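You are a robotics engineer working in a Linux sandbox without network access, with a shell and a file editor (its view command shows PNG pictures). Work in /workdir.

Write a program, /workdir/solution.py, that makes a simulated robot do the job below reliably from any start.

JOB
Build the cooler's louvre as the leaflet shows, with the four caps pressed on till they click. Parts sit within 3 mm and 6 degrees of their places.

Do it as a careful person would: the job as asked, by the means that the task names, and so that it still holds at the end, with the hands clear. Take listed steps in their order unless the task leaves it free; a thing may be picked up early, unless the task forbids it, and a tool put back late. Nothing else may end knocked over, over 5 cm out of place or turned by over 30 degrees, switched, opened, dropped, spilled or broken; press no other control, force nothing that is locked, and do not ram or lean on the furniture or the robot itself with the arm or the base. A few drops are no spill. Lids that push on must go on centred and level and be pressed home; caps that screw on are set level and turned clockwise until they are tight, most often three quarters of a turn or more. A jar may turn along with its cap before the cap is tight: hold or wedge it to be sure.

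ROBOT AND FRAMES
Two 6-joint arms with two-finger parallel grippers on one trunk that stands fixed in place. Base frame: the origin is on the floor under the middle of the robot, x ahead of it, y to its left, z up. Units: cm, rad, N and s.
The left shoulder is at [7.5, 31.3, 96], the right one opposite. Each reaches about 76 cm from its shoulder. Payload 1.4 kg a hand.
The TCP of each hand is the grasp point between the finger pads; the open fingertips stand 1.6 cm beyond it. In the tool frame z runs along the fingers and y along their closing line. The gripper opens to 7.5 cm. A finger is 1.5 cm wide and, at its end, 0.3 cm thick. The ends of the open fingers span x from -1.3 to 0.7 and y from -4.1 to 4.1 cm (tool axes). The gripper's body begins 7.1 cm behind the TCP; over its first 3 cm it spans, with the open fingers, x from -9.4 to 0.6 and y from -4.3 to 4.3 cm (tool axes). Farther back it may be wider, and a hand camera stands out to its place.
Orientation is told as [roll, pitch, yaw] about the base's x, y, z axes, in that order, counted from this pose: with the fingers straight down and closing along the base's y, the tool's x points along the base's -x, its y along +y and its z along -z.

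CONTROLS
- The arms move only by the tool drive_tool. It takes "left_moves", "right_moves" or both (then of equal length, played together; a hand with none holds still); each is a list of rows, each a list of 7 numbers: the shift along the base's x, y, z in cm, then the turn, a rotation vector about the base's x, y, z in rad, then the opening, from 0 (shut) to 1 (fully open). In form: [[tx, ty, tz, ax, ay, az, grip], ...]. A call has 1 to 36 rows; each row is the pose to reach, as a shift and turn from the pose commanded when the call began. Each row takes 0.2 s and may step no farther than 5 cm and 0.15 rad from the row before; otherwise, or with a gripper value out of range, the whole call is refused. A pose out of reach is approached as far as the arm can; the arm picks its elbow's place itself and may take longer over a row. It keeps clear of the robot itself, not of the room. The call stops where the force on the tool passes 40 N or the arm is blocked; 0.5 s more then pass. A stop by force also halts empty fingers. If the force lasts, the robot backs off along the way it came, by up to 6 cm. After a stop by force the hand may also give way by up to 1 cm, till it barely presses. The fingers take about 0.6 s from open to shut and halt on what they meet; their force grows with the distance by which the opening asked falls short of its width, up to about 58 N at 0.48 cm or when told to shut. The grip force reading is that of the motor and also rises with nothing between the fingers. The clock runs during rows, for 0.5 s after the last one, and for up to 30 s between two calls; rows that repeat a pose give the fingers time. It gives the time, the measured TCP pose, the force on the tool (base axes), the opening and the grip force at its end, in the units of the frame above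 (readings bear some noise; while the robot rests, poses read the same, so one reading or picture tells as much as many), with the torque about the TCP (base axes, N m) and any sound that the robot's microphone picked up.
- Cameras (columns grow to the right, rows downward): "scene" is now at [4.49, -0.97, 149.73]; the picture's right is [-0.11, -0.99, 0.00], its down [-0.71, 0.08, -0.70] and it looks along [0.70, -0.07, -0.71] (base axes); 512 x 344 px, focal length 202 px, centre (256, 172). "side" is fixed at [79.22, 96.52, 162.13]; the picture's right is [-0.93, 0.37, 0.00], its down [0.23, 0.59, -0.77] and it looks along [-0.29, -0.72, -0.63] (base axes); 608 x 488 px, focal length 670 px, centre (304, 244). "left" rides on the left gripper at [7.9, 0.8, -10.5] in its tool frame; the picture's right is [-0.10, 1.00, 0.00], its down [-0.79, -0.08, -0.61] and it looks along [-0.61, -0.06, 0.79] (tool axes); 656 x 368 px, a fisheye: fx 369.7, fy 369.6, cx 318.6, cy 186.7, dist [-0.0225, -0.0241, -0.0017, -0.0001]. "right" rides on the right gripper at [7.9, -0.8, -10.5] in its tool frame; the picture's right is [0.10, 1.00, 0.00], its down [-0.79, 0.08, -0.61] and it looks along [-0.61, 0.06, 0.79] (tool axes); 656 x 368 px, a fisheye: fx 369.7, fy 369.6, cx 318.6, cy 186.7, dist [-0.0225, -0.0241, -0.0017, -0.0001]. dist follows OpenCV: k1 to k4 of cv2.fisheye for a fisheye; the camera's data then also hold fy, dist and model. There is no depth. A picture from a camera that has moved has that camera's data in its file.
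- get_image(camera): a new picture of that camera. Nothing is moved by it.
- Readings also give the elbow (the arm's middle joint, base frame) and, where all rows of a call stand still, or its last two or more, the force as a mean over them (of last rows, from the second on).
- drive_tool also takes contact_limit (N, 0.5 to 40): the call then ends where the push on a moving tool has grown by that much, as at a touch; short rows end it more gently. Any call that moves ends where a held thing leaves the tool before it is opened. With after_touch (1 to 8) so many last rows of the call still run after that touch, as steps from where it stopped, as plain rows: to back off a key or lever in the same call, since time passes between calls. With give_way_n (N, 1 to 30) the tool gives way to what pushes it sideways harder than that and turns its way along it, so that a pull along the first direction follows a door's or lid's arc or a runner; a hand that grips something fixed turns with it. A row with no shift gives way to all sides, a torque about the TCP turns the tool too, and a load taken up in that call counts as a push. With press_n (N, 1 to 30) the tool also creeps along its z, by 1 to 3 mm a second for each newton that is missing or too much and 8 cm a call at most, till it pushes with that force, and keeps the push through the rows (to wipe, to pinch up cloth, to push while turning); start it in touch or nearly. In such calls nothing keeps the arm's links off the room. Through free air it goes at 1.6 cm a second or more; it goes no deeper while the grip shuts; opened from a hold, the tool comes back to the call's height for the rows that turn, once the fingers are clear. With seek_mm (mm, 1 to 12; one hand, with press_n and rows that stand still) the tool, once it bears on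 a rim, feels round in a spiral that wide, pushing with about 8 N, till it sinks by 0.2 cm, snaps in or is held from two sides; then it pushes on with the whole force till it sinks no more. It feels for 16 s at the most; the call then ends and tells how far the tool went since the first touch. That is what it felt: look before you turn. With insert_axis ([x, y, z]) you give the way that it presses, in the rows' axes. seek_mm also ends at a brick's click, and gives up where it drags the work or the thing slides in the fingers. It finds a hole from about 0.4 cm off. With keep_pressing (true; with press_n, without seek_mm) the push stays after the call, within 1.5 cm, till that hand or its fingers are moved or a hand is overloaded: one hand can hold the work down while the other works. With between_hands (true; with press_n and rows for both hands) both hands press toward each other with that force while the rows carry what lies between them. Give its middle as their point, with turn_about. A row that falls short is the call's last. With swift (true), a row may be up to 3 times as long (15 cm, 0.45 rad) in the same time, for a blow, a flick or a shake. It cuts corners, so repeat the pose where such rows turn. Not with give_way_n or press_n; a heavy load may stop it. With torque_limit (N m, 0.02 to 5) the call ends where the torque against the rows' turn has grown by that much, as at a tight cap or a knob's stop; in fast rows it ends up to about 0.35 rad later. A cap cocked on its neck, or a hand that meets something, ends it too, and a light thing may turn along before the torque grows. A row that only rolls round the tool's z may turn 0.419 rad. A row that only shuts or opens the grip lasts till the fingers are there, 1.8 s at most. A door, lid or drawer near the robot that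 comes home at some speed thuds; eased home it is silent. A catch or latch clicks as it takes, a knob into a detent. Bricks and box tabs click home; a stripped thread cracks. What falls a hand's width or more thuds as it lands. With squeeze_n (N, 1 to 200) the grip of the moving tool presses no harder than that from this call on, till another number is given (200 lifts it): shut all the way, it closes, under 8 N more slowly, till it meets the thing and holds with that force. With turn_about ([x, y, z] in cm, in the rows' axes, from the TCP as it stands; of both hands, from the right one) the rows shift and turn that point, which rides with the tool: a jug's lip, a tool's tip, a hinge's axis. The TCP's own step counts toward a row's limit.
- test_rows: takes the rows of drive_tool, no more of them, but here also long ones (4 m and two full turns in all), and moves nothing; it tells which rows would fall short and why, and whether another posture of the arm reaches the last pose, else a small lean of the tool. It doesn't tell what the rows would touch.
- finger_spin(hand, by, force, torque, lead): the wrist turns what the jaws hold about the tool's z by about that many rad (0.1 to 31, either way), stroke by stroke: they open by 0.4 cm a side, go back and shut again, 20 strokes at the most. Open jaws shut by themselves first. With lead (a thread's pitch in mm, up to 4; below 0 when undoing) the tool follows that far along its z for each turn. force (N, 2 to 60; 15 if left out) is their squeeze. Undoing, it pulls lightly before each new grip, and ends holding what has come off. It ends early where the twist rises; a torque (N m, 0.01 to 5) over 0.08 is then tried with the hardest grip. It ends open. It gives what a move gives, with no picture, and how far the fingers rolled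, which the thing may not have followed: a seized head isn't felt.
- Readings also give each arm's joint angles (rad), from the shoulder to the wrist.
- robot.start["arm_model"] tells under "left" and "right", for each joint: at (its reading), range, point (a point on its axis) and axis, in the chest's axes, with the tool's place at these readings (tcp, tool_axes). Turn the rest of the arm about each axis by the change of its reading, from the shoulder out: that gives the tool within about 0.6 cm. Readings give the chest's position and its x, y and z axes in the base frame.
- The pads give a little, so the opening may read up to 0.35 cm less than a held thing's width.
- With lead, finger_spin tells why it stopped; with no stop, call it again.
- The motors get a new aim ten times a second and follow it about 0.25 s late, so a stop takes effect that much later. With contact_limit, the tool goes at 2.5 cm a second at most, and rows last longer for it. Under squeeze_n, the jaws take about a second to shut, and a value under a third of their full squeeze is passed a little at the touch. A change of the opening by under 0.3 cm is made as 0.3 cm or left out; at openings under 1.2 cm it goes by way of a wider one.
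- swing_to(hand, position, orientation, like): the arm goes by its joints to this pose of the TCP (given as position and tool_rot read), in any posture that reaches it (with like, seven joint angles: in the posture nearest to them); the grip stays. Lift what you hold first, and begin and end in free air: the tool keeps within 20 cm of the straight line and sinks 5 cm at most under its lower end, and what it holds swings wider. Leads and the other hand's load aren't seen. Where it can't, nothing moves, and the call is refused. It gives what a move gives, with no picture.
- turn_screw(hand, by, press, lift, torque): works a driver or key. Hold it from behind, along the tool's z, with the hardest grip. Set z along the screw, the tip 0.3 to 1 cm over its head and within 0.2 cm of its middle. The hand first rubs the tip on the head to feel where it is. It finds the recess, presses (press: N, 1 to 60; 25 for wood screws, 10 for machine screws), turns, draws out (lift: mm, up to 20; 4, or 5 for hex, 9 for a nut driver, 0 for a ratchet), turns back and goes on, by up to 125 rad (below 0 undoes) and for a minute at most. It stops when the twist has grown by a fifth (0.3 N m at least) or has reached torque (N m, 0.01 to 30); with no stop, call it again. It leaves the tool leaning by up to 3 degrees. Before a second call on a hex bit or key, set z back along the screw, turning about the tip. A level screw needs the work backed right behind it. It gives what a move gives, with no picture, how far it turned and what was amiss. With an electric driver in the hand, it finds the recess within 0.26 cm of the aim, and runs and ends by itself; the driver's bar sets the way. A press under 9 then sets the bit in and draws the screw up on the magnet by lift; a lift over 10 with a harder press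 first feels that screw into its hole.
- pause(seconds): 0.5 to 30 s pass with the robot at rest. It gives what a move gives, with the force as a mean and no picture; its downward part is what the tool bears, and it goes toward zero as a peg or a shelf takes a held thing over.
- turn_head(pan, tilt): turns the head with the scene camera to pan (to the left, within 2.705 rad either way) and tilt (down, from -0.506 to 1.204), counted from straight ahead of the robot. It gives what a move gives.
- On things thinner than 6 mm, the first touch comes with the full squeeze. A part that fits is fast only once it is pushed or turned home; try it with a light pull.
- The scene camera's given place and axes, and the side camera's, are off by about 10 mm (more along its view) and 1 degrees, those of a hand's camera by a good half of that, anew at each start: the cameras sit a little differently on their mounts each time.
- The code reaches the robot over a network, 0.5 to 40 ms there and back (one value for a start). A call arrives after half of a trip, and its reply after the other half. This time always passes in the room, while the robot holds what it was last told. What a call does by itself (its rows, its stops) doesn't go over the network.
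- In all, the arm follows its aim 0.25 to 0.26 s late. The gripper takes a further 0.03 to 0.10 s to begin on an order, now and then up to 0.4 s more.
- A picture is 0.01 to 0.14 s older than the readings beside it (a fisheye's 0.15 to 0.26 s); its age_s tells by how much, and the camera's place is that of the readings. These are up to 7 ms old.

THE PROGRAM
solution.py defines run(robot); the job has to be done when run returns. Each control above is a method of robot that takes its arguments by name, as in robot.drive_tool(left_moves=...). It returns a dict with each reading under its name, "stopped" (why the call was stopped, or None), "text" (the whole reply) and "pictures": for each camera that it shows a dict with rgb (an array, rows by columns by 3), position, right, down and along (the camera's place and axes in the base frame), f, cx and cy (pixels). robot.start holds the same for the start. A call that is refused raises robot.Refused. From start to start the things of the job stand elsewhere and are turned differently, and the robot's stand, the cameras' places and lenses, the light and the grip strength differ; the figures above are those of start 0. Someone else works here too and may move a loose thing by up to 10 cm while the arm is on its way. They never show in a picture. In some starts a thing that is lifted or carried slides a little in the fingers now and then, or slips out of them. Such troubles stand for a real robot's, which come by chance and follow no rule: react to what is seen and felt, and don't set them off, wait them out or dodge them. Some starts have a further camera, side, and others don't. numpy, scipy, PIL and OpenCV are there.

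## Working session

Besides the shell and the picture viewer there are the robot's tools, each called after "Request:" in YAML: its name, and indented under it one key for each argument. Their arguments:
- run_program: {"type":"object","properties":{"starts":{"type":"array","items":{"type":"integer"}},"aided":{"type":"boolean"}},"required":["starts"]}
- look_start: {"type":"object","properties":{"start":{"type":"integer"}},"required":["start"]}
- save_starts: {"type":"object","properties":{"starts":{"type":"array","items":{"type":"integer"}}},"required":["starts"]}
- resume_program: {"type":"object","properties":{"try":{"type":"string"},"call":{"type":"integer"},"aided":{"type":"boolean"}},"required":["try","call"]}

Start 0 reads:
time_s: 0.0
left_position: [24.06, 49.28, 97.07]
left_tool_rot: [0.016, 0.0, 0.002]
left_wrist_force: [0.5, 0.1, -0.5]
left_torque: [-0.03, -0.01, 0.0]
left_width: 7.5
left_grip_force: 0.2
left_joint angles: [-0.703, 0.082, 0.0, 1.777, 1.272, 1.583, -0.702]
left_elbow: [9.21, 32.73, 122.31]
right_position: [28.06, -43.48, 96.78]
right_tool_rot: [-0.017, 0.002, -0.002]
right_wrist_force: [-0.4, -0.3, 0.5]
right_torque: [-0.03, -0.01, 0.0]
right_width: 7.5
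right_grip_force: 0.0
right_joint angles: [-0.463, 0.089, 0.0, 1.78, 1.265, 1.588, -0.461]
right_elbow: [9.89, -31.9, 122.3]
chest position: [0.0, 0.0, 96.0]
chest axes: [[1.0, 0.0, 0.0], [0.0, 1.0, 0.0], [0.0, 0.0, 1.0]]
head pan, tilt: [-0.106, 0.796]
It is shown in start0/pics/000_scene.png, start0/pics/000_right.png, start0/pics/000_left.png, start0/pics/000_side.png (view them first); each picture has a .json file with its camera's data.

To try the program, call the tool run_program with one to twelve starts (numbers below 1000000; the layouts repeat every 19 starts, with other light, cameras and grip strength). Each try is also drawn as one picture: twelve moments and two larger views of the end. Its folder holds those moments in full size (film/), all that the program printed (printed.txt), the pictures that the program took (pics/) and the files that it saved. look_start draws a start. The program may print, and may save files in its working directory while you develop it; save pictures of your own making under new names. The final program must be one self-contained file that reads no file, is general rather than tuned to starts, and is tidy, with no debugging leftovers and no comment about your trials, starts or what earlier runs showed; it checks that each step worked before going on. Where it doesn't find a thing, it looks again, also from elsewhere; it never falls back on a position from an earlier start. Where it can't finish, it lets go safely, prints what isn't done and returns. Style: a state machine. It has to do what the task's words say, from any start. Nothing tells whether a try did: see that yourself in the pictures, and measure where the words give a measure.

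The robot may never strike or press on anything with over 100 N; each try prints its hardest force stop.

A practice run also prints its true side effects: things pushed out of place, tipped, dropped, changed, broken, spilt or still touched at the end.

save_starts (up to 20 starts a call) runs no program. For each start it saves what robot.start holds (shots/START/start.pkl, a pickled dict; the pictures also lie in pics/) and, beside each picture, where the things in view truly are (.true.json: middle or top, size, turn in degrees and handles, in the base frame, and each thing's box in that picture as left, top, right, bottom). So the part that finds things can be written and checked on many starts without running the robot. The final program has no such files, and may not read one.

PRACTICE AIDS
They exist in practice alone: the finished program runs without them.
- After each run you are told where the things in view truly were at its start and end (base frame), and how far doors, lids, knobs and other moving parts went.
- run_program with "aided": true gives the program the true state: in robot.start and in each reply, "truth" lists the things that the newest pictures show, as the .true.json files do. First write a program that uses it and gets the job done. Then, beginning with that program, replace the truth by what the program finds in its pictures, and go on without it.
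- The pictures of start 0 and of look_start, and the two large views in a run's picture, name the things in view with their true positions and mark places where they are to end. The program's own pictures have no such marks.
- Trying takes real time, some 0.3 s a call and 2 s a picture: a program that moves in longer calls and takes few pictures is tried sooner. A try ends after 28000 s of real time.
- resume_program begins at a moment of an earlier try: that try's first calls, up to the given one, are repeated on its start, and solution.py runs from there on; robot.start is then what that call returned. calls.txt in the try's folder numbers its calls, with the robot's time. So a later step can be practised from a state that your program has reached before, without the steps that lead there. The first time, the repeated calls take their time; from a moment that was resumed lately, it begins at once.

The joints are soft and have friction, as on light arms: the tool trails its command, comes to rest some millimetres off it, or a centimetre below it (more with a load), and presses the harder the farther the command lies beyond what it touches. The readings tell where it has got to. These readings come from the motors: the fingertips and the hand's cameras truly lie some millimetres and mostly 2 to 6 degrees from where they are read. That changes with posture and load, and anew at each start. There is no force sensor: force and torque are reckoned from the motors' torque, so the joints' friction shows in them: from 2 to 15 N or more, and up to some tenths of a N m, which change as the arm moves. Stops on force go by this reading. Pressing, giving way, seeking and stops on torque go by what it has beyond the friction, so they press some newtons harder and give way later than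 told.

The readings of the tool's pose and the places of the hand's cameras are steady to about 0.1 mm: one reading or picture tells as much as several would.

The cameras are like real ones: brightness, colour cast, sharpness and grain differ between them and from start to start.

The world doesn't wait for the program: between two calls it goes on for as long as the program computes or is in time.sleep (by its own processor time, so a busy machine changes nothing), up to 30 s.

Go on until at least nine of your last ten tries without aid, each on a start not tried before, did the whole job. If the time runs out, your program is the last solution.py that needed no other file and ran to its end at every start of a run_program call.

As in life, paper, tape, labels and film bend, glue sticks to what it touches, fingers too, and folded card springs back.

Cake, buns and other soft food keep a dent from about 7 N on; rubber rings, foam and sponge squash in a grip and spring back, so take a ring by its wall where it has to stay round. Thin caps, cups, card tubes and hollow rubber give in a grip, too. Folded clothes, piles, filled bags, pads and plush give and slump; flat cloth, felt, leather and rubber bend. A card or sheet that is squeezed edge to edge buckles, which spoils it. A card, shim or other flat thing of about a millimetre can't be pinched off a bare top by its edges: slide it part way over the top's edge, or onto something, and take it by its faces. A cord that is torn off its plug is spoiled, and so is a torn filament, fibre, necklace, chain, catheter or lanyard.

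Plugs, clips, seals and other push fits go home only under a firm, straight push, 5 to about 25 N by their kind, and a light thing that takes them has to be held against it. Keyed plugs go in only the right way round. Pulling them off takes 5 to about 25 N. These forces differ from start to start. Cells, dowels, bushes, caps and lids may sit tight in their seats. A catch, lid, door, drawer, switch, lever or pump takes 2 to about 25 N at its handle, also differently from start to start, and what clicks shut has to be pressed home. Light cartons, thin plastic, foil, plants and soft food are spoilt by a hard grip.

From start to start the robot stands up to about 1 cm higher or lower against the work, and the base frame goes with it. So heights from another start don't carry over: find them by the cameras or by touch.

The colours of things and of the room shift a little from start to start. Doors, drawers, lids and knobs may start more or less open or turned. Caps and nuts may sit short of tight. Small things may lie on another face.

```bash
cd /workdir; ls -laR . | head -50; cat start0/pics/*.json
```

```text
.:
total 16
drwxr-xr-x  4 agent agent 4096 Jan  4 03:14 .
drwxr-xr-x 22 root  root  4096 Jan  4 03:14 ..
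drwxr-xr-x  2 agent agent 4096 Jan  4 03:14 pics
drwxr-xr-x  3 agent agent 4096 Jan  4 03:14 start0

./pics:
total 8
drwxr-xr-x 2 agent agent 4096 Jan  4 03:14 .
drwxr-xr-x 4 agent agent 4096 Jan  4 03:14 ..

./start0:
total 12
drwxr-xr-x 3 agent agent 4096 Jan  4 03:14 .
drwxr-xr-x 4 agent agent 4096 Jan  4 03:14 ..
drwxr-xr-x 2 agent agent 4096 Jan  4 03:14 pics

./start0/pics:
total 1400
drwxr-xr-x 2 agent agent   4096 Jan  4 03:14 .
drwxr-xr-x 3 agent agent   4096 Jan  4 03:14 ..
-rw-r--r-- 1 agent agent    275 Jan  1  1970 000_left.json
-rw-r--r-- 1 agent agent 287395 Jan  1  1970 000_left.png
-rw-r--r-- 1 agent agent    275 Jan  1  1970 000_right.json
-rw-r--r-- 1 agent agent 366933 Jan  1  1970 000_right.png
-rw-r--r-- 1 agent agent    196 Jan  1  1970 000_scene.json
-rw-r--r-- 1 agent agent 269024 Jan  1  1970 000_scene.png
-rw-r--r-- 1 agent agent    196 Jan  1  1970 000_side.json
-rw-r--r-- 1 agent agent 476669 Jan  1  1970 000_side.png
{"position": [16.08, 49.81, 107.54], "right": [0.096, 0.9953, 0.0141], "down": [0.7871, -0.0845, 0.6111], "along": [0.6094, -0.0475, -0.7915], "f": 369.7, "cx": 318.6, "cy": 186.7, "fy": 369.6, "dist": [-0.0225, -0.0241, -0.0017, -0.0001], "model": "fisheye", "age_s": 0.188}{"position": [20.2, -44.1, 107.24], "right": [-0.0965, 0.9951, -0.0188], "down": [0.7889, 0.0879, 0.6082], "along": [0.6069, 0.0439, -0.7935], "f": 369.7, "cx": 318.6, "cy": 186.7, "fy": 369.6, "dist": [-0.0225, -0.0241, -0.0017, -0.0001], "model": "fisheye", "age_s": 0.208}{"position": [4.49, -0.97, 149.73], "right": [-0.1062, -0.9943, 0.0], "down": [-0.7109, 0.0759, -0.6992], "along": [0.6952, -0.0743, -0.7149], "f": 201.6, "cx": 256.0, "cy": 172.0, "age_s": 0.108}{"position": [79.22, 96.52, 162.13], "right": [-0.9289, 0.3705, 0.0], "down": [0.2345, 0.5879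, -0.7742], "along": [-0.2868, -0.7192, -0.6329], "f": 670.4, "cx": 304.0, "cy": 244.0, "age_s": 0.108}
```

View /workdir/start0/pics/000_scene.png

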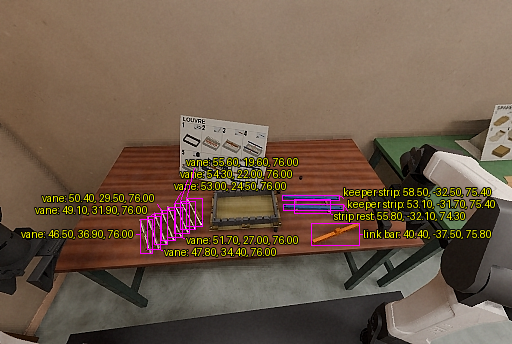

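View /workdir/start0/pics/000_right.png

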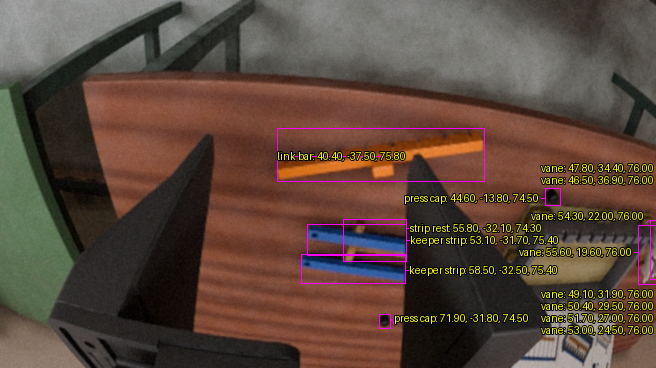

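View /workdir/start0/pics/000_left.png

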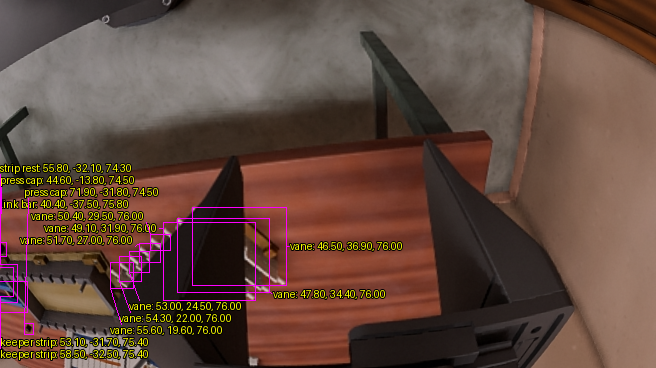

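View /workdir/start0/pics/000_side.png

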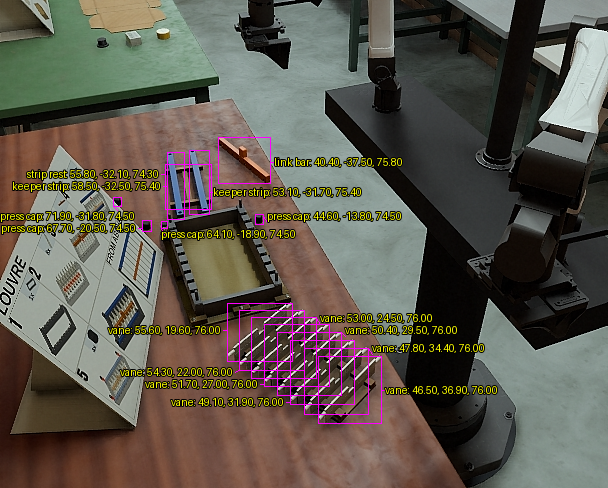

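Request:
save_starts:
  starts: [0,1,2,3,4,5,6,7,8,9,10,11,12,13,14,15,16,17,18]

```text
shots/0: start.pkl, pics/000_scene.true.json, pics/000_right.true.json, pics/000_left.true.json, pics/000_side.true.json
shots/1: start.pkl, pics/000_scene.true.json, pics/000_right.true.json, pics/000_left.true.json, pics/000_side.true.json
shots/2: start.pkl, pics/000_scene.true.json, pics/000_right.true.json, pics/000_left.true.json, pics/000_side.true.json
shots/3: start.pkl, pics/000_scene.true.json, pics/000_right.true.json, pics/000_left.true.json, pics/000_side.true.json
shots/4: start.pkl, pics/000_scene.true.json, pics/000_right.true.json, pics/000_left.true.json, pics/000_side.true.json
shots/5: start.pkl, pics/000_scene.true.json, pics/000_right.true.json, pics/000_left.true.json, pics/000_side.true.json
shots/6: start.pkl, pics/000_scene.true.json, pics/000_right.true.json, pics/000_left.true.json, pics/000_side.true.json
shots/7: start.pkl, pics/000_scene.true.json, pics/000_right.true.json, pics/000_left.true.json, pics/000_side.true.json
shots/8: start.pkl, pics/000_scene.true.json, pics/000_right.true.json, pics/000_left.true.json, pics/000_side.true.json
shots/9: start.pkl, pics/000_scene.true.json, pics/000_right.true.json, pics/000_left.true.json, pics/000_side.true.json
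shots/10: start.pkl, pics/000_scene.true.json, pics/000_right.true.json, pics/000_left.true.json, pics/000_side.true.json
shots/11: start.pkl, pics/000_scene.true.json, pics/000_right.true.json, pics/000_left.true.json, pics/000_side.true.json
shots/12: start.pkl, pics/000_scene.true.json, pics/000_right.true.json, pics/000_left.true.json, pics/000_side.true.json
shots/13: start.pkl, pics/000_scene.true.json, pics/000_right.true.json, pics/000_left.true.json, pics/000_side.true.json
shots/14: start.pkl, pics/000_scene.true.json, pics/000_right.true.json, pics/000_left.true.json, pics/000_side.true.json
shots/15: start.pkl, pics/000_scene.true.json, pics/000_right.true.json, pics/000_left.true.json, pics/000_side.true.json
shots/16: start.pkl, pics/000_scene.true.json, pics/000_right.true.json, pics/000_left.true.json, pics/000_side.true.json
shots/17: start.pkl, pics/000_scene.true.json, pics/000_right.true.json, pics/000_left.true.json, pics/000_side.true.json
shots/18: start.pkl, pics/000_scene.true.json, pics/000_right.true.json, pics/000_left.true.json, pics/000_side.true.json
```

```bash
cd /workdir; ls shots shots/0 shots/0/pics; cat shots/0/pics/*scene.true.json; nproc; free -g; python3 -c "import cv2, scipy, numpy, sys; print(cv2.__version__, scipy.__version__, numpy.__version__, sys.version)"; pip list 2>/dev/null
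```

```text
shots:
0
1
10
11
12
13
14
15
16
17
18
2
3
4
5
6
7
8
9

shots/0:
pics
start.pkl

shots/0/pics:
000_left.json
000_left.png
000_left.true.json
000_right.json
000_right.png
000_right.true.json
000_scene.json
000_scene.png
000_scene.true.json
000_side.json
000_side.png
000_side.true.json
{"time_s": 0.0, "things": [{"name": "vane", "centre": [46.5, 36.9, 76.0], "size": [0.5, 16.2, 3.4], "yaw": -62.0, "tilt": 0, "foot_top_z": [74.3, 77.7], "box": [140, 219, 152, 253]}, {"name": "vane", "centre": [47.8, 34.4, 76.0], "size": [0.5, 16.2, 3.4], "yaw": -62.0, "tilt": 0, "foot_top_z": [74.3, 77.7], "box": [147, 216, 160, 249]}, {"name": "vane", "centre": [49.1, 31.9, 76.0], "size": [0.5, 16.2, 3.4], "yaw": -62.0, "tilt": 0, "foot_top_z": [74.3, 77.7], "box": [154, 213, 167, 244]}, {"name": "vane", "centre": [50.4, 29.5, 76.0], "size": [0.5, 16.2, 3.4], "yaw": -62.0, "tilt": 0, "foot_top_z": [74.3, 77.7], "box": [161, 210, 175, 240]}, {"name": "vane", "centre": [51.7, 27.0, 76.0], "size": [0.5, 16.2, 3.4], "yaw": -62.0, "tilt": 0, "foot_top_z": [74.3, 77.7], "box": [167, 207, 182, 237]}, {"name": "vane", "centre": [53.0, 24.5, 76.0], "size": [0.5, 16.2, 3.4], "yaw": -62.0, "tilt": 0, "foot_top_z": [74.3, 77.7], "box": [174, 203, 189, 233]}, {"name": "vane", "centre": [54.3, 22.0, 76.0], "size": [0.5, 16.2, 3.4], "yaw": -62.0, "tilt": 0, "foot_top_z": [74.3, 77.7], "box": [180, 201, 195, 229]}, {"name": "vane", "centre": [55.6, 19.6, 76.0], "size": [0.5, 16.2, 3.4], "yaw": -62.0, "tilt": 0, "foot_top_z": [74.3, 77.7], "box": [186, 198, 202, 226]}, {"name": "link bar", "centre": [40.4, -37.5, 75.8], "size": [21.6, 1.2, 4.2], "yaw": 104.0, "tilt": 0, "foot_top_z": [73.7, 77.9], "box": [311, 223, 359, 245]}, {"name": "keeper strip", "centre": [53.1, -31.7, 75.4], "size": [26.0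, 1.4, 1.0], "yaw": -98.0, "tilt": 0, "foot_top_z": [74.9, 75.9], "box": [283, 204, 343, 210]}, {"name": "keeper strip", "centre": [58.5, -32.5, 75.4], "size": [26.0, 1.4, 1.0], "yaw": -98.0, "tilt": 0, "foot_top_z": [74.9, 75.9], "box": [282, 195, 339, 200]}, {"name": "press cap", "centre": [71.9, -31.8, 74.5], "size": [1.6, 1.6, 1.6], "yaw": -5.0, "tilt": 0, "foot_top_z": [73.7, 75.3]}, {"name": "press cap", "centre": [44.6, -13.8, 74.5], "size": [1.6, 1.6, 1.6], "yaw": -159.0, "tilt": 0, "foot_top_z": [73.7, 75.3]}, {"name": "press cap", "centre": [67.7, -20.5, 74.5], "size": [1.6, 1.6, 1.6], "yaw": 95.0, "tilt": 0, "foot_top_z": [73.7, 75.3]}, {"name": "press cap", "centre": [64.1, -18.9, 74.5], "size": [1.6, 1.6, 1.6], "yaw": 177.0, "tilt": 0, "foot_top_z": [73.7, 75.3]}, {"name": "strip rest", "centre": [55.8, -32.1, 74.3], "size": [15.0, 9.0, 1.2], "yaw": -98.0, "tilt": 0, "foot_top_z": [73.7, 74.9], "box": [294, 199, 330, 213]}]}2
               total        used        free      shared  buff/cache   available
Mem:               3           0           3           0           0           3
Swap:              0           0           0
4.12.0 1.16.1 2.3.5 3.13.15 (main, Aug  5 2026, 12:25:43) [GCC 15.3.0]
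```

```bash
cd /workdir; cat > summ.py <<'E'
import json,pickle,glob
for s in range(19):
    st=pickle.load(open(f'shots/{s}/start.pkl','rb'))
    th={}
    for f in sorted(glob.glob(f'shots/{s}/pics/*.true.json')):
        for t in json.load(open(f))['things']:
            th[(t['name'],tuple(t['centre']))]=t
    print('==',s,list(st['pictures']), st['left_position'],st['right_position'],st['head pan, tilt'] if 'head pan, tilt' in st else None)
    names={}
    for (n,c),t in th.items(): names.setdefault(n,[]).append(t)
    for n,l in names.items():
        if n=='vane': print('  ',n,len(l),l[0]['centre'],l[-1]['centre'],l[0]['size'],[t['yaw'] for t in l],l[0]['tilt'])
        else: print('  ',n,l[0]['size'],[(t['centre'],t['yaw'],t['tilt']) for t in l])
print(st.keys())
print({k:v for k,v in st.items() if k!='pictures'})
E
python3 summ.py
```

```text
== 0 ['scene', 'right', 'left', 'side'] [24.06, 49.28, 97.07] [28.06, -43.48, 96.78] [-0.106, 0.796]
   vane 8 [46.5, 36.9, 76.0] [55.6, 19.6, 76.0] [0.5, 16.2, 3.4] [-62.0, -62.0, -62.0, -62.0, -62.0, -62.0, -62.0, -62.0] 0
   link bar [21.6, 1.2, 4.2] [([40.4, -37.5, 75.8], 104.0, 0)]
   keeper strip [26.0, 1.4, 1.0] [([53.1, -31.7, 75.4], -98.0, 0), ([58.5, -32.5, 75.4], -98.0, 0)]
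   press cap [1.6, 1.6, 1.6] [([71.9, -31.8, 74.5], -5.0, 0), ([44.6, -13.8, 74.5], -159.0, 0), ([67.7, -20.5, 74.5], 95.0, 0), ([64.1, -18.9, 74.5], 177.0, 0)]
   strip rest [15.0, 9.0, 1.2] [([55.8, -32.1, 74.3], -98.0, 0)]
== 1 ['scene', 'right', 'left', 'side'] [19.13, 52.35, 98.13] [30.42, -38.22, 97.69] None
   vane 8 [45.8, 55.8, 76.9] [46.5, 36.2, 76.9] [0.5, 16.2, 3.4] [-88.0, -88.0, -88.0, -88.0, -88.0, -88.0, -88.0, -88.0] 0
   link bar [21.6, 1.2, 4.2] [([44.0, -16.2, 76.7], -107.0, 0)]
   keeper strip [26.0, 1.4, 1.0] [([56.6, -23.9, 76.3], -76.0, 0), ([61.9, -22.6, 76.3], -76.0, 0)]
   press cap [1.6, 1.6, 1.6] [([37.3, -19.5, 75.4], -93.0, 0), ([74.3, -11.1, 75.4], -155.0, 0), ([69.4, -29.4, 75.4], -170.0, 0)]
   vane stand [23.0, 10.0, 1.5] [([46.2, 46.0, 75.4], -88.0, 0)]
   strip rest [15.0, 9.0, 1.2] [([59.2, -23.2, 75.2], -76.0, 0)]
== 2 ['scene', 'right', 'left', 'side'] [25.97, 46.76, 96.79] [26.65, -45.97, 100.21] None
   vane 8 [55.1, 33.2, 75.7] [57.9, 13.8, 75.7] [0.5, 16.2, 3.4] [-82.0, -82.0, -82.0, -82.0, -82.0, -82.0, -82.0, -82.0] 0
   link bar [21.6, 1.2, 4.2] [([44.1, -29.8, 75.5], -96.0, 0)]
   keeper strip [26.0, 1.4, 1.0] [([54.7, -40.9, 75.1], -90.0, 0), ([60.1, -40.9, 75.1], -90.0, 0)]
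   press cap [1.6, 1.6, 1.6] [([74.1, -23.7, 74.2], -151.0, 0), ([52.2, -21.7, 74.2], -174.0, 0), ([49.4, -31.0, 74.2], -56.0, 0), ([69.7, -19.2, 74.2], 19.0, 0)]
   strip rest [15.0, 9.0, 1.2] [([57.4, -40.9, 74.0], -90.0, 0)]
== 3 ['scene', 'right', 'left', 'side'] [27.17, 45.18, 102.21] [25.35, -47.67, 100.89] [-0.267, 0.906]
   vane 8 [58.4, 26.7, 76.4] [46.8, 10.9, 76.4] [0.5, 16.2, 3.4] [-127.0, -127.0, -127.0, -127.0, -127.0, -127.0, -127.0, -127.0] 0
   link bar [21.6, 1.2, 4.2] [([40.6, -56.8, 76.2], 70.0, 0)]
   keeper strip [26.0, 1.4, 1.0] [([51.1, -47.7, 75.8], -104.0, 0), ([56.3, -49.0, 75.8], -104.0, 0)]
   press cap [1.6, 1.6, 1.6] [([45.7, -36.4, 74.9], -20.0, 0), ([40.4, -13.2, 74.9], 58.0, 0), ([36.2, -43.5, 74.9], -163.0, 0), ([64.0, -39.3, 74.9], 88.0, 0)]
   strip rest [15.0, 9.0, 1.2] [([53.7, -48.4, 74.7], -104.0, 0)]
== 4 ['scene', 'right', 'left', 'side'] [22.84, 50.18, 97.49] [29.03, -42.0, 97.34] None
   vane 8 [54.0, 42.9, 76.4] [51.9, 23.4, 76.4] [0.5, 16.2, 3.4] [-96.0, -96.0, -96.0, -96.0, -96.0, -96.0, -96.0, -96.0] 0
   link bar [21.6, 1.2, 4.2] [([38.7, -22.0, 76.2], 67.0, 0)]
   keeper strip [26.0, 1.4, 1.0] [([47.8, -30.5, 75.8], -86.0, 0), ([53.2, -30.1, 75.8], -86.0, 0)]
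   press cap [1.6, 1.6, 1.6] [([66.8, 0.3, 74.9], 141.0, 0), ([54.7, -13.0, 74.9], 155.0, 0), ([37.7, -8.9, 74.9], 115.0, 0), ([62.6, -30.5, 74.9], 71.0, 0)]
   strip rest [15.0, 9.0, 1.2] [([50.5, -30.3, 74.7], -86.0, 0)]
== 5 ['scene', 'right', 'left', 'side'] [29.09, 16.37, 100.2] [26.9, -45.11, 96.41] None
   vane 8 [27.6, 31.3, 75.4] [41.1, 17.0, 75.4] [0.5, 16.2, 3.4] [-47.0, -47.0, -47.0, -47.0, -47.0, -47.0, -47.0, -47.0] 0
   link bar [21.6, 1.2, 4.2] [([58.7, -40.0, 75.2], -47.0, 0)]
   keeper strip [26.0, 1.4, 1.0] [([64.9, -30.7, 74.8], -47.0, 0), ([68.8, -27.0, 74.8], -47.0, 0)]
   press cap [1.6, 1.6, 1.6] [([60.2, -47.8, 73.9], 130.0, 0), ([53.2, -40.5, 73.9], 78.0, 0), ([39.9, -27.1, 73.9], -2.0, 0)]
   vane stand [23.0, 10.0, 1.5] [([34.4, 24.1, 73.8], -47.0, 0)]
   louvre frame [26.8, 16.4, 6.1] [([46.0, -6.3, 76.7], -51.0, 0)]
== 6 ['scene', 'right', 'left', 'side'] [25.34, 47.18, 100.62] [26.97, -45.58, 96.94] None
   vane 8 [54.4, 38.4, 76.0] [54.8, 18.8, 76.0] [0.5, 16.2, 3.4] [-89.0, -89.0, -89.0, -89.0, -89.0, -89.0, -89.0, -89.0] 0
   link bar [21.6, 1.2, 4.2] [([43.3, -45.7, 75.8], -96.0, 0)]
   keeper strip [26.0, 1.4, 1.0] [([56.5, -38.1, 75.4], -74.0, 0), ([61.7, -36.6, 75.4], -74.0, 0)]
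   press cap [1.6, 1.6, 1.6] [([78.2, -32.8, 74.5], -69.0, 0), ([45.0, -24.0, 74.5], 11.0, 0), ([68.2, -52.6, 74.5], 122.0, 0)]
   strip rest [15.0, 9.0, 1.2] [([59.1, -37.4, 74.3], -74.0, 0)]
   vane stand [23.0, 10.0, 1.5] [([54.6, 28.6, 74.5], -89.0, 0)]
== 7 ['scene', 'right', 'left', 'side'] [24.17, 48.54, 98.37] [27.91, -43.77, 98.15] None
   vane 8 [56.8, 39.5, 77.3] [54.0, 20.1, 77.3] [0.5, 16.2, 3.4] [-98.0, -98.0, -98.0, -98.0, -98.0, -98.0, -98.0, -98.0] 0
   link bar [21.6, 1.2, 4.2] [([41.2, -32.6, 77.1], -97.0, 0)]
   keeper strip [26.0, 1.4, 1.0] [([49.8, -36.6, 76.7], -71.0, 0), ([54.9, -34.8, 76.7], -71.0, 0)]
   press cap [1.6, 1.6, 1.6] [([68.9, -35.5, 75.8], -121.0, 0), ([61.3, -51.8, 75.8], 52.0, 0), ([78.4, -43.4, 75.8], -166.0, 0)]
   strip rest [15.0, 9.0, 1.2] [([52.3, -35.7, 75.6], -71.0, 0)]
   vane stand [23.0, 10.0, 1.5] [([55.4, 29.8, 75.7], -98.0, 0)]
== 8 ['scene', 'right', 'left', 'side'] [21.49, 51.12, 100.26] [29.53, -40.65, 97.81] None
   vane 8 [58.2, 46.3, 77.1] [53.5, 27.3, 77.1] [0.5, 16.2, 3.4] [-104.0, -104.0, -104.0, -104.0, -104.0, -104.0, -104.0, -104.0] 0
   link bar [21.6, 1.2, 4.2] [([44.8, -27.0, 76.9], 116.0, 0)]
   keeper strip [26.0, 1.4, 1.0] [([52.6, -23.7, 76.5], -82.0, 0), ([57.9, -23.0, 76.5], -82.0, 0)]
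   press cap [1.6, 1.6, 1.6] [([68.1, -27.1, 75.6], -3.0, 0), ([40.7, -14.1, 75.6], -78.0, 0), ([72.5, -19.5, 75.6], -79.0, 0)]
   strip rest [15.0, 9.0, 1.2] [([55.2, -23.4, 75.4], -82.0, 0)]
== 9 ['scene', 'right', 'left', 'side'] [22.57, 49.99, 101.54] [29.02, -41.94, 96.63] None
   vane 8 [51.7, 50.6, 75.8] [51.9, 31.0, 75.8] [0.5, 16.2, 3.4] [-89.0, -89.0, -89.0, -89.0, -89.0, -89.0, -89.0, -89.0] 0
   link bar [21.6, 1.2, 4.2] [([40.3, -22.4, 75.6], -76.0, 0)]
   keeper strip [26.0, 1.4, 1.0] [([50.9, -27.3, 75.2], -86.0, 0), ([56.3, -26.9, 75.2], -86.0, 0)]
   press cap [1.6, 1.6, 1.6] [([42.0, 6.9, 74.3], 93.0, 0), ([66.0, -38.3, 74.3], -68.0, 0), ([65.5, -23.7, 74.3], -140.0, 0), ([40.2, -37.7, 74.3], -91.0, 0)]
   strip rest [15.0, 9.0, 1.2] [([53.6, -27.1, 74.1], -86.0, 0)]
== 10 ['scene', 'right', 'left', 'side'] [26.31, 46.66, 97.69] [26.44, -46.47, 97.6] None
   vane 8 [48.6, 33.1, 76.7] [56.4, 15.2, 76.7] [0.5, 16.2, 3.4] [-66.0, -66.0, -66.0, -66.0, -66.0, -66.0, -66.0, -66.0] 0
   link bar [21.6, 1.2, 4.2] [([44.5, -33.0, 76.5], -82.0, 0)]
   keeper strip [26.0, 1.4, 1.0] [([62.9, -40.0, 76.1], -99.0, 0), ([68.2, -40.9, 76.1], -99.0, 0)]
   press cap [1.6, 1.6, 1.6] [([74.2, -4.1, 75.2], 94.0, 0), ([39.4, -28.1, 75.2], 94.0, 0), ([56.3, -36.5, 75.2], 146.0, 0), ([45.2, -51.0, 75.2], -179.0, 0)]
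   vane stand [23.0, 10.0, 1.5] [([52.5, 24.1, 75.1], -66.0, 0)]
== 11 ['scene', 'right', 'left', 'side'] [34.97, 26.6, 97.12] [28.73, -42.99, 96.9] None
   vane 8 [50.5, 43.1, 76.0] [52.6, 23.6, 76.0] [0.5, 16.2, 3.4] [-84.0, -84.0, -84.0, -84.0, -84.0, -84.0, -84.0, -84.0] 0
   link bar [21.6, 1.2, 4.2] [([46.2, -25.8, 75.8], 99.0, 0)]
   keeper strip [26.0, 1.4, 1.0] [([56.2, -34.1, 75.4], -85.0, 0), ([61.6, -33.6, 75.4], -85.0, 0)]
   press cap [1.6, 1.6, 1.6] [([42.7, 3.4, 74.5], 2.0, 0), ([62.5, -15.7, 74.5], -48.0, 0), ([69.8, -31.1, 74.5], -112.0, 0)]
   vane stand [23.0, 10.0, 1.5] [([51.5, 33.4, 74.4], -84.0, 0)]
   strip rest [15.0, 9.0, 1.2] [([58.9, -33.9, 74.3], -85.0, 0)]
== 12 ['scene', 'right', 'left', 'side'] [23.8, 48.91, 97.77] [28.14, -43.29, 97.65] None
   vane 8 [55.5, 42.6, 76.7] [54.5, 23.0, 76.7] [0.5, 16.2, 3.4] [-93.0, -93.0, -93.0, -93.0, -93.0, -93.0, -93.0, -93.0] 0
   link bar [21.6, 1.2, 4.2] [([40.3, -37.8, 76.5], -94.0, 0)]
   keeper strip [26.0, 1.4, 1.0] [([46.8, -37.3, 76.1], -105.0, 0), ([52.1, -38.7, 76.1], -105.0, 0)]
   press cap [1.6, 1.6, 1.6] [([68.5, -19.9, 75.2], -128.0, 0), ([47.9, -20.3, 75.2], 39.0, 0), ([60.3, -51.7, 75.2], 154.0, 0)]
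   strip rest [15.0, 9.0, 1.2] [([49.5, -38.0, 75.0], -105.0, 0)]
   vane stand [23.0, 10.0, 1.5] [([55.0, 32.8, 75.2], -93.0, 0)]
== 13 ['scene', 'right', 'left', 'side'] [21.58, 51.24, 101.49] [29.4, -40.51, 97.0] None
   vane 8 [55.4, 45.0, 76.3] [57.2, 25.5, 76.3] [0.5, 16.2, 3.4] [-85.0, -85.0, -85.0, -85.0, -85.0, -85.0, -85.0, -85.0] 0
   link bar [21.6, 1.2, 4.2] [([43.2, -38.6, 76.1], -78.0, 0)]
   keeper strip [26.0, 1.4, 1.0] [([52.2, -27.0, 75.7], -93.0, 0), ([57.5, -27.3, 75.7], -93.0, 0)]
   press cap [1.6, 1.6, 1.6] [([38.6, -0.1, 74.8], -5.0, 0), ([38.9, -8.3, 74.8], 101.0, 0), ([60.9, -42.6, 74.8], -101.0, 0)]
   strip rest [15.0, 9.0, 1.2] [([54.8, -27.1, 74.6], -93.0, 0)]
== 14 ['scene', 'right', 'left', 'side'] [21.66, 51.14, 96.97] [29.34, -40.79, 99.63] None
   vane 8 [43.4, 44.7, 75.9] [48.1, 25.7, 75.9] [0.5, 16.2, 3.4] [-76.0, -76.0, -76.0, -76.0, -76.0, -76.0, -76.0, -76.0] 0
   link bar [21.6, 1.2, 4.2] [([38.4, 9.3, 75.7], -76.0, 0)]
   keeper strip [26.0, 1.4, 1.0] [([51.2, -29.2, 75.3], -89.0, 0), ([56.6, -29.1, 75.3], -89.0, 0)]
   press cap [1.6, 1.6, 1.6] [([62.3, -18.7, 74.4], 15.0, 0), ([39.7, -11.4, 74.4], -5.0, 0), ([45.1, -34.1, 74.4], 157.0, 0), ([71.2, -43.0, 74.4], -34.0, 0)]
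   vane stand [23.0, 10.0, 1.5] [([45.8, 35.2, 74.3], -76.0, 0)]
== 15 ['scene', 'right', 'left', 'side'] [23.4, 49.7, 98.25] [28.62, -42.72, 98.08] None
   vane 8 [53.5, 38.6, 77.2] [56.3, 19.2, 77.2] [0.5, 16.2, 3.4] [-82.0, -82.0, -82.0, -82.0, -82.0, -82.0, -82.0, -82.0] 0
   link bar [21.6, 1.2, 4.2] [([40.4, -26.7, 77.0], 76.0, 0)]
   keeper strip [26.0, 1.4, 1.0] [([46.3, -33.3, 76.6], -92.0, 0), ([51.7, -33.5, 76.6], -92.0, 0)]
   press cap [1.6, 1.6, 1.6] [([69.1, -18.6, 75.7], 96.0, 0), ([40.9, -3.8, 75.7], 171.0, 0), ([61.8, -21.6, 75.7], 53.0, 0), ([67.4, -34.6, 75.7], -93.0, 0)]
   strip rest [15.0, 9.0, 1.2] [([49.0, -33.4, 75.5], -92.0, 0)]
== 16 ['scene', 'right', 'left', 'side'] [25.24, 47.49, 98.14] [27.35, -45.44, 98.53] [-0.03, 0.976]
   vane 8 [56.1, 38.4, 77.1] [48.4, 20.3, 77.1] [0.5, 16.2, 3.4] [-113.0, -113.0, -113.0, -113.0, -113.0, -113.0, -113.0, -113.0] 0
   link bar [21.6, 1.2, 4.2] [([39.0, -29.7, 76.9], 86.0, 0)]
   keeper strip [26.0, 1.4, 1.0] [([52.9, -37.4, 76.5], -82.0, 0), ([58.3, -36.7, 76.5], -82.0, 0)]
   press cap [1.6, 1.6, 1.6] [([69.7, -36.0, 75.6], -88.0, 0), ([68.6, -30.8, 75.6], 46.0, 0), ([45.6, -22.3, 75.6], 172.0, 0), ([72.7, -19.8, 75.6], -109.0, 0)]
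   strip rest [15.0, 9.0, 1.2] [([55.6, -37.1, 75.4], -82.0, 0)]
== 17 ['scene', 'right', 'left', 'side'] [23.91, 48.54, 102.93] [28.15, -44.01, 98.23] None
   vane 8 [48.2, 37.8, 77.2] [47.2, 18.2, 77.2] [0.5, 16.2, 3.4] [-93.0, -93.0, -93.0, -93.0, -93.0, -93.0, -93.0, -93.0] 0
   link bar [21.6, 1.2, 4.2] [([46.5, -39.6, 77.0], 117.0, 0)]
   keeper strip [26.0, 1.4, 1.0] [([58.4, -32.0, 76.6], -106.0, 0), ([63.6, -33.5, 76.6], -106.0, 0)]
   press cap [1.6, 1.6, 1.6] [([71.8, -5.1, 75.7], -152.0, 0), ([75.3, -14.8, 75.7], 38.0, 0), ([71.3, -15.1, 75.7], 118.0, 0), ([47.6, -20.4, 75.7], 75.0, 0)]
   strip rest [15.0, 9.0, 1.2] [([61.0, -32.8, 75.5], -106.0, 0)]
== 18 ['scene', 'right', 'left', 'side'] [28.95, 42.13, 98.2] [22.79, -50.26, 98.36] None
   vane 8 [51.0, 27.4, 77.2] [47.9, 8.1, 77.2] [0.5, 16.2, 3.4] [-99.0, -99.0, -99.0, -99.0, -99.0, -99.0, -99.0, -99.0] 0
   link bar [21.6, 1.2, 4.2] [([41.5, -31.7, 77.0], -105.0, 0)]
   keeper strip [26.0, 1.4, 1.0] [([52.9, -43.7, 76.6], -92.0, 0), ([58.3, -43.9, 76.6], -92.0, 0)]
   press cap [1.6, 1.6, 1.6] [([70.1, -5.4, 75.7], -101.0, 0), ([49.2, -63.3, 75.7], -151.0, 0), ([67.1, -38.0, 75.7], 118.0, 0), ([64.2, -32.8, 75.7], -67.0, 0)]
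   vane stand [23.0, 10.0, 1.5] [([49.5, 17.8, 75.7], -99.0, 0)]
dict_keys(['stopped', 'text', 'time_s', 'left_position', 'left_tool_rot', 'left_wrist_force', 'left_torque', 'left_width', 'left_grip_force', 'left_joint angles', 'left_elbow', 'right_position', 'right_tool_rot', 'right_wrist_force', 'right_torque', 'right_width', 'right_grip_force', 'right_joint angles', 'right_elbow', 'chest position', 'chest axes', 'pictures', 'arm_model'])
{'stopped': None, 'text': 'time_s: 0.0\nleft_position: [28.95, 42.13, 98.2]\nleft_tool_rot: [0.018, 0.0, 0.004]\nleft_wrist_force: [-0.4, 0.1, 0.1]\nleft_torque: [0.02, -0.01, 0.0]\nleft_width: 7.51\nleft_grip_force: 0.1\nleft_joint angles: [-0.408, 0.098, 0.0, 1.716, 1.323, 1.587, -0.405]\nleft_elbow: [10.19, 31.8, 122.31]\nright_position: [22.79, -50.26, 98.36]\nright_tool_rot: [-0.012, -0.002, 0.0]\nright_wrist_force: [-1.1, -0.6, 0.0]\nright_torque: [-0.02, -0.01, -0.03]\nright_width: 7.51\nright_grip_force: 0.1\nright_joint angles: [-0.757, 0.07, 0.0, 1.738, 1.323, 1.58, -0.757]\nright_elbow: [8.78, -32.59, 122.29]\nchest position: [0.01, 0.02, 96.0]\nchest axes: [[1.0, -0.0001, 0.0], [0.0001, 1.0, 0.0], [0.0, 0.0, 1.0]]', 'time_s': 0.0, 'left_position': [28.95, 42.13, 98.2], 'left_tool_rot': [0.018, 0.0, 0.004], 'left_wrist_force': [-0.4, 0.1, 0.1], 'left_torque': [0.02, -0.01, 0.0], 'left_width': 7.51, 'left_grip_force': 0.1, 'left_joint angles': [-0.408, 0.098, 0.0, 1.716, 1.323, 1.587, -0.405], 'left_elbow': [10.19, 31.8, 122.31], 'right_position': [22.79, -50.26, 98.36], 'right_tool_rot': [-0.012, -0.002, 0.0], 'right_wrist_force': [-1.1, -0.6, 0.0], 'right_torque': [-0.02, -0.01, -0.03], 'right_width': 7.51, 'right_grip_force': 0.1, 'right_joint angles': [-0.757, 0.07, 0.0, 1.738, 1.323, 1.58, -0.757], 'right_elbow': [8.78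, -32.59, 122.29], 'chest position': [0.01, 0.02, 96.0], 'chest axes': [[1.0, -0.0001, 0.0], [0.0001, 1.0, 0.0], [0.0, 0.0, 1.0]], 'arm_model': {'left': {'at': [-0.40858, 0.09704, 0.0, 1.71583, 1.32279, 1.58703, -0.40527], 'range': [[-2.58309, 3.01942], [-1.53589, 2.05949], [0.0, 0.0], [0.03491, 3.05433], [-1.53589, 1.53589], [0.03491, 3.10669], [-2.05949, 2.05949]], 'point': [[6.0, 30.0, -4.09], [7.84, 30.79, 0.0], [7.84, 30.79, 0.0], [10.18, 31.81, 26.28], [33.33, 41.83, 26.23], [36.99, 43.42, 18.86], [33.37, 41.91, 15.3]], 'axis': [[0.0, 0.0, -1.0], [-0.3973, 0.9177, 0.0], [0.0, 0.0, 0.0], [-0.3973, 0.9177, 0.0], [-0.3973, 0.9177, 0.0], [0.9177, 0.3973, 0.0061], [0.0009, -0.0173, 0.9999]], 'slides': [False, False, False, False, False, False, False], 'tcp': [28.96, 42.12, 2.21], 'tool_axes': [[-1.0, -0.0034, 0.0008], [-0.0033, 0.9998, 0.0173], [-0.0009, 0.0173, -0.9999]]}, 'right': {'at': [-0.75765, 0.06999, 0.0, 1.73905, 1.32244, 1.579, -0.75782], 'range': [[-2.58309, 3.01942], [-1.53589, 2.05949], [0.0, 0.0], [0.03491, 3.05433], [-1.53589, 1.53589], [0.03491, 3.10669], [-2.05949, 2.05949]], 'point': [[6.0, -30.0, -4.09], [7.45, -31.37, 0.0], [7.45, -31.37, 0.0], [8.8, -32.64, 26.34], [27.12, -49.98, 26.38], [30.04, -52.75, 19.02], [27.18, -50.08, 15.45]], 'axis': [[0.0, 0.0, 1.0], [0.6872, 0.7264, 0.0], [0.0, 0.0, 0.0], [0.6872, 0.7264, 0.0], [0.6872, 0.7264, 0.0], [-0.7264, 0.6872, -0.0101], [0.0017, -0.013, -0.9999]], 'slides': [False, False, False, False, False, False, False], 'tcp': [22.8, -50.25, 2.35], 'tool_axes': [[-1.0, -0.0002, -0.0017], [-0.0002, 0.9999, -0.013], [0.0017, -0.013, -0.9999]]}}}
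```

```bash
cd /workdir; python3 -c "
import cv2,numpy as np
ims=[cv2.imread(f'shots/{s}/pics/000_scene.png') for s in range(19)]
print([i.shape for i in ims])
ims=[cv2.resize(i,(512,344)) for i in ims]+[np.zeros((344,512,3),np.uint8)]
for k in range(2):
    sub=ims[k*10:k*10+10]+[np.zeros((344,512,3),np.uint8)]*2
    cv2.imwrite(f'/tmp/m{k}.png',np.vstack([np.hstack(sub[r*3:r*3+3]) for r in range(4)]))
"
```

```text
[(344, 512, 3), (344, 512, 3), (344, 512, 3), (344, 512, 3), (344, 512, 3), (344, 512, 3), (344, 512, 3), (344, 512, 3), (344, 512, 3), (344, 512, 3), (344, 512, 3), (344, 512, 3), (344, 512, 3), (344, 512, 3), (344, 512, 3), (344, 512, 3), (344, 512, 3), (344, 512, 3), (344, 512, 3)]
```

View /tmp/m0.png

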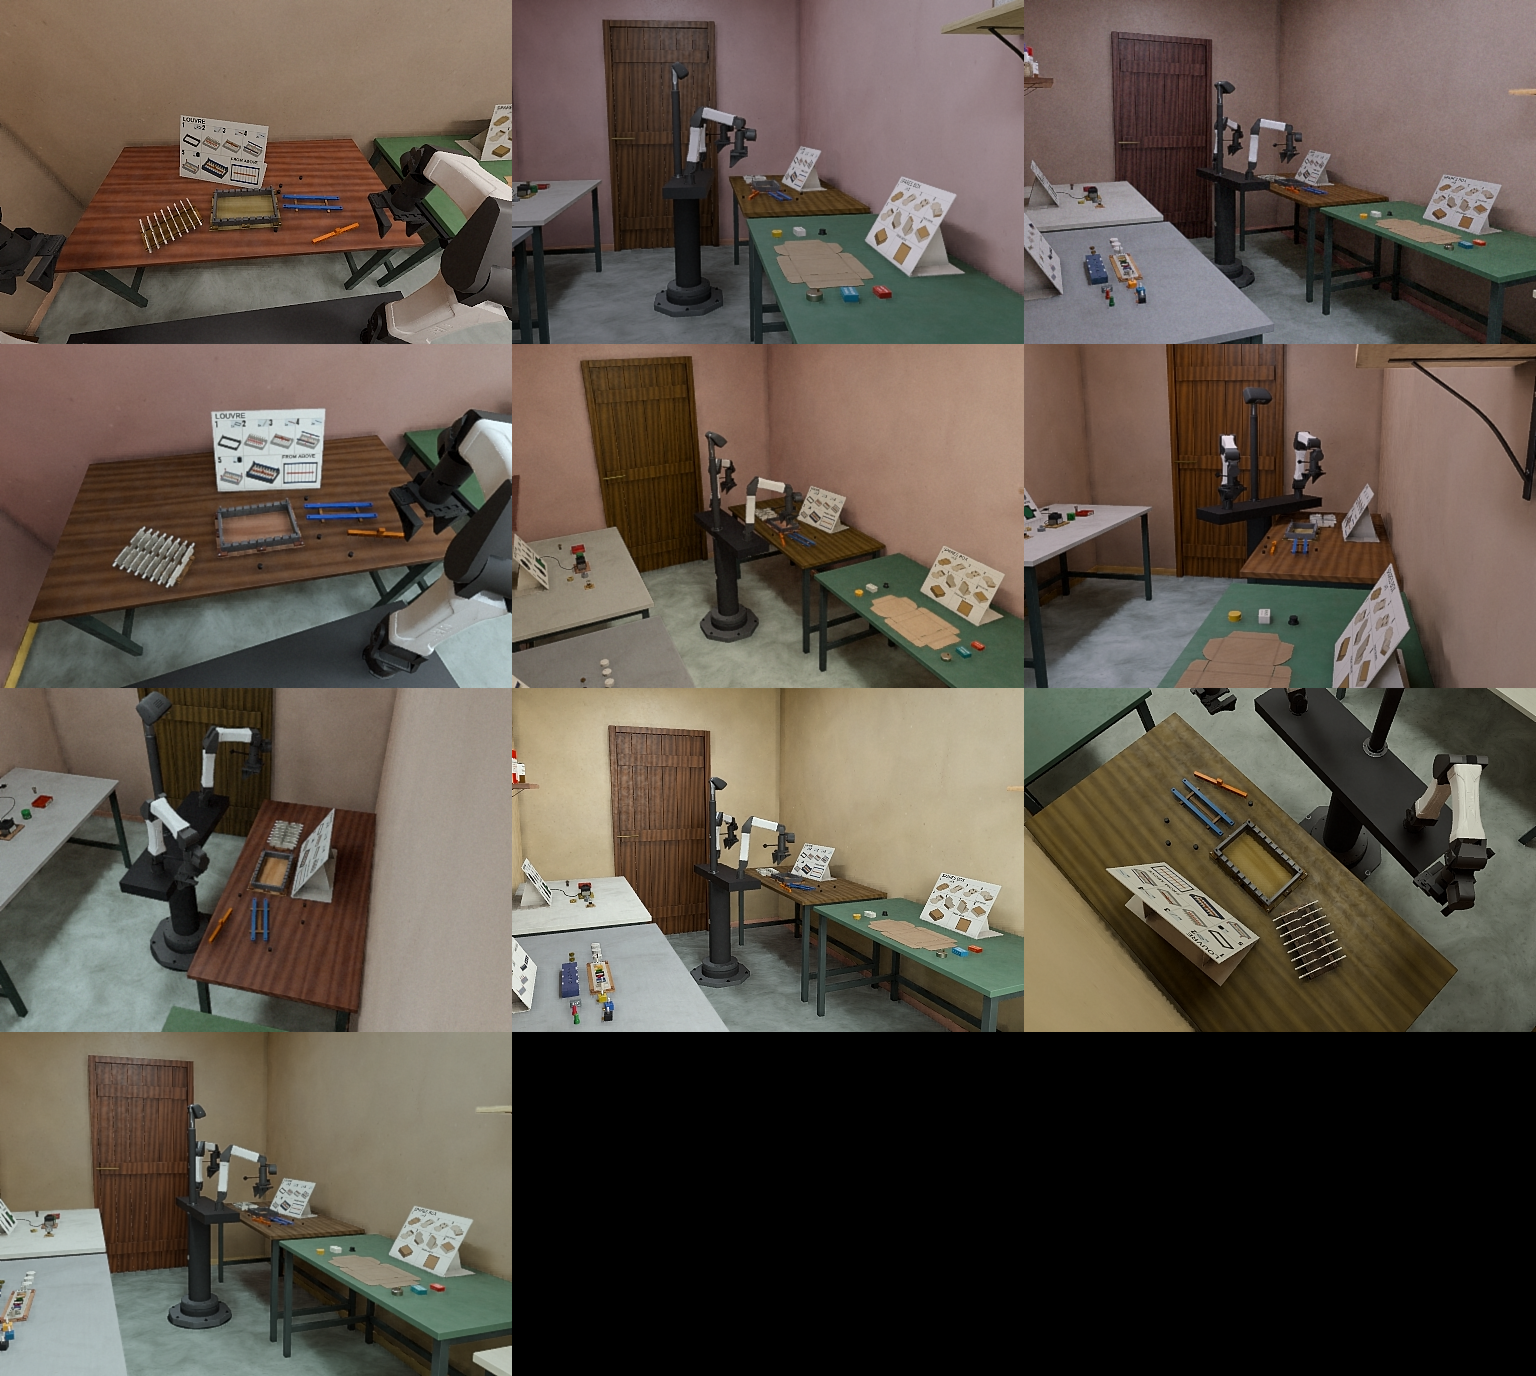

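```bash
cd /workdir; python3 -c "
import cv2,numpy as np
for cam in ['side','left','right']:
  ims=[cv2.imread(f'shots/{s}/pics/000_{cam}.png') for s in range(19)]
  print(set(i.shape for i in ims))
  w,h=(400,320) if cam=='side' else (410,230)
  ims=[cv2.resize(i,(w,h),interpolation=cv2.INTER_AREA) for i in ims]+[np.zeros((h,w,3),np.uint8)]
  cv2.imwrite(f'/tmp/m_{cam}.png',np.vstack([np.hstack(ims[r*4:r*4+4]) for r in range(5)]))
im=cv2.imread('shots/3/pics/000_scene.png')[55:155,200:335]
cv2.imwrite('/tmp/leaf.png',cv2.resize(im,None,fx=8,fy=8,interpolation=cv2.INTER_CUBIC))
"; for s in 0 1 2 3 4 5; do cat shots/$s/pics/000_right.json; echo; done;  cat shots/5/pics/000_scene.true.json
```

```text
{(488, 608, 3)}
{(368, 656, 3)}
{(368, 656, 3)}
{"position": [20.2, -44.1, 107.24], "right": [-0.0965, 0.9951, -0.0188], "down": [0.7889, 0.0879, 0.6082], "along": [0.6069, 0.0439, -0.7935], "f": 369.7, "cx": 318.6, "cy": 186.7, "fy": 369.6, "dist": [-0.0225, -0.0241, -0.0017, -0.0001], "model": "fisheye", "age_s": 0.208}
{"position": [22.64, -39.01, 108.22], "right": [-0.098, 0.9952, -0.003], "down": [0.791, 0.0796, 0.6066], "along": [0.604, 0.0571, -0.795], "f": 369.7, "cx": 318.6, "cy": 186.7, "fy": 369.6, "dist": [-0.0225, -0.0241, -0.0017, -0.0001], "model": "fisheye", "age_s": 0.221}
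{"position": [18.73, -46.66, 110.62], "right": [-0.095, 0.9954, -0.0108], "down": [0.786, 0.0817, 0.6128], "along": [0.6109, 0.0498, -0.7902], "f": 369.7, "cx": 318.6, "cy": 186.7, "fy": 369.6, "dist": [-0.0225, -0.0241, -0.0017, -0.0001], "model": "fisheye", "age_s": 0.24}
{"position": [17.46, -48.23, 111.31], "right": [-0.0934, 0.9954, -0.02], "down": [0.7863, 0.0861, 0.6118], "along": [0.6108, 0.0414, -0.7907], "f": 369.7, "cx": 318.6, "cy": 186.7, "fy": 369.6, "dist": [-0.0225, -0.0241, -0.0017, -0.0001], "model": "fisheye", "age_s": 0.231}
{"position": [21.16, -42.68, 107.8], "right": [-0.0977, 0.9951, -0.0153], "down": [0.7854, 0.0865, 0.6128], "along": [0.6111, 0.0478, -0.7901], "f": 369.7, "cx": 318.6, "cy": 186.7, "fy": 369.6, "dist": [-0.0225, -0.0241, -0.0017, -0.0001], "model": "fisheye", "age_s": 0.203}
{"position": [19.05, -45.94, 106.85], "right": [-0.0951, 0.9954, -0.0004], "down": [0.7882, 0.0756, 0.6108], "along": [0.6081, 0.0578, -0.7918], "f": 369.7, "cx": 318.6, "cy": 186.7, "fy": 369.6, "dist": [-0.0225, -0.0241, -0.0017, -0.0001], "model": "fisheye", "age_s": 0.168}
{"time_s": 0.0, "things": [{"name": "vane", "centre": [27.6, 31.3, 75.4], "size": [0.5, 16.2, 3.4], "yaw": -47.0, "tilt": 0, "foot_top_z": [73.7, 77.1]}, {"name": "vane", "centre": [29.6, 29.2, 75.4], "size": [0.5, 16.2, 3.4], "yaw": -47.0, "tilt": 0, "foot_top_z": [73.7, 77.1]}, {"name": "vane", "centre": [31.5, 27.2, 75.4], "size": [0.5, 16.2, 3.4], "yaw": -47.0, "tilt": 0, "foot_top_z": [73.7, 77.1]}, {"name": "vane", "centre": [33.4, 25.2, 75.4], "size": [0.5, 16.2, 3.4], "yaw": -47.0, "tilt": 0, "foot_top_z": [73.7, 77.1]}, {"name": "vane", "centre": [35.3, 23.1, 75.4], "size": [0.5, 16.2, 3.4], "yaw": -47.0, "tilt": 0, "foot_top_z": [73.7, 77.1]}, {"name": "vane", "centre": [37.3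, 21.1, 75.4], "size": [0.5, 16.2, 3.4], "yaw": -47.0, "tilt": 0, "foot_top_z": [73.7, 77.1]}, {"name": "vane", "centre": [39.2, 19.1, 75.4], "size": [0.5, 16.2, 3.4], "yaw": -47.0, "tilt": 0, "foot_top_z": [73.7, 77.1]}, {"name": "vane", "centre": [41.1, 17.0, 75.4], "size": [0.5, 16.2, 3.4], "yaw": -47.0, "tilt": 0, "foot_top_z": [73.7, 77.1], "box": [286, 177, 312, 183]}, {"name": "link bar", "centre": [58.7, -40.0, 75.2], "size": [21.6, 1.2, 4.2], "yaw": -47.0, "tilt": 0, "foot_top_z": [73.1, 77.3], "box": [247, 197, 252, 212]}, {"name": "keeper strip", "centre": [64.9, -30.7, 74.8], "size": [26.0, 1.4, 1.0], "yaw": -47.0, "tilt": 0, "foot_top_z": [74.3, 75.3], "box": [268, 195, 273, 210]}, {"name": "keeper strip", "centre": [68.8, -27.0, 74.8], "size": [26.0, 1.4, 1.0], "yaw": -47.0, "tilt": 0, "foot_top_z": [74.3, 75.3], "box": [279, 195, 283, 210]}, {"name": "press cap", "centre": [60.2, -47.8, 73.9], "size": [1.6, 1.6, 1.6], "yaw": 130.0, "tilt": 0, "foot_top_z": [73.1, 74.7]}, {"name": "press cap", "centre": [53.2, -40.5, 73.9], "size": [1.6, 1.6, 1.6], "yaw": 78.0, "tilt": 0, "foot_top_z": [73.1, 74.7]}, {"name": "press cap", "centre": [39.9, -27.1, 73.9], "size": [1.6, 1.6, 1.6], "yaw": -2.0, "tilt": 0, "foot_top_z": [73.1, 74.7]}, {"name": "vane stand", "centre": [34.4, 24.1, 73.8], "size": [23.0, 10.0, 1.5], "yaw": -47.0, "tilt": 0, "foot_top_z": [73.1, 74.6]}, {"name": "louvre frame", "centre": [46.0, -6.3, 76.7], "size": [26.8, 16.4, 6.1], "yaw": -51.0, "tilt": 0, "foot_top_z": [73.7, 79.8], "box": [261, 175, 294, 196]}]}
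```

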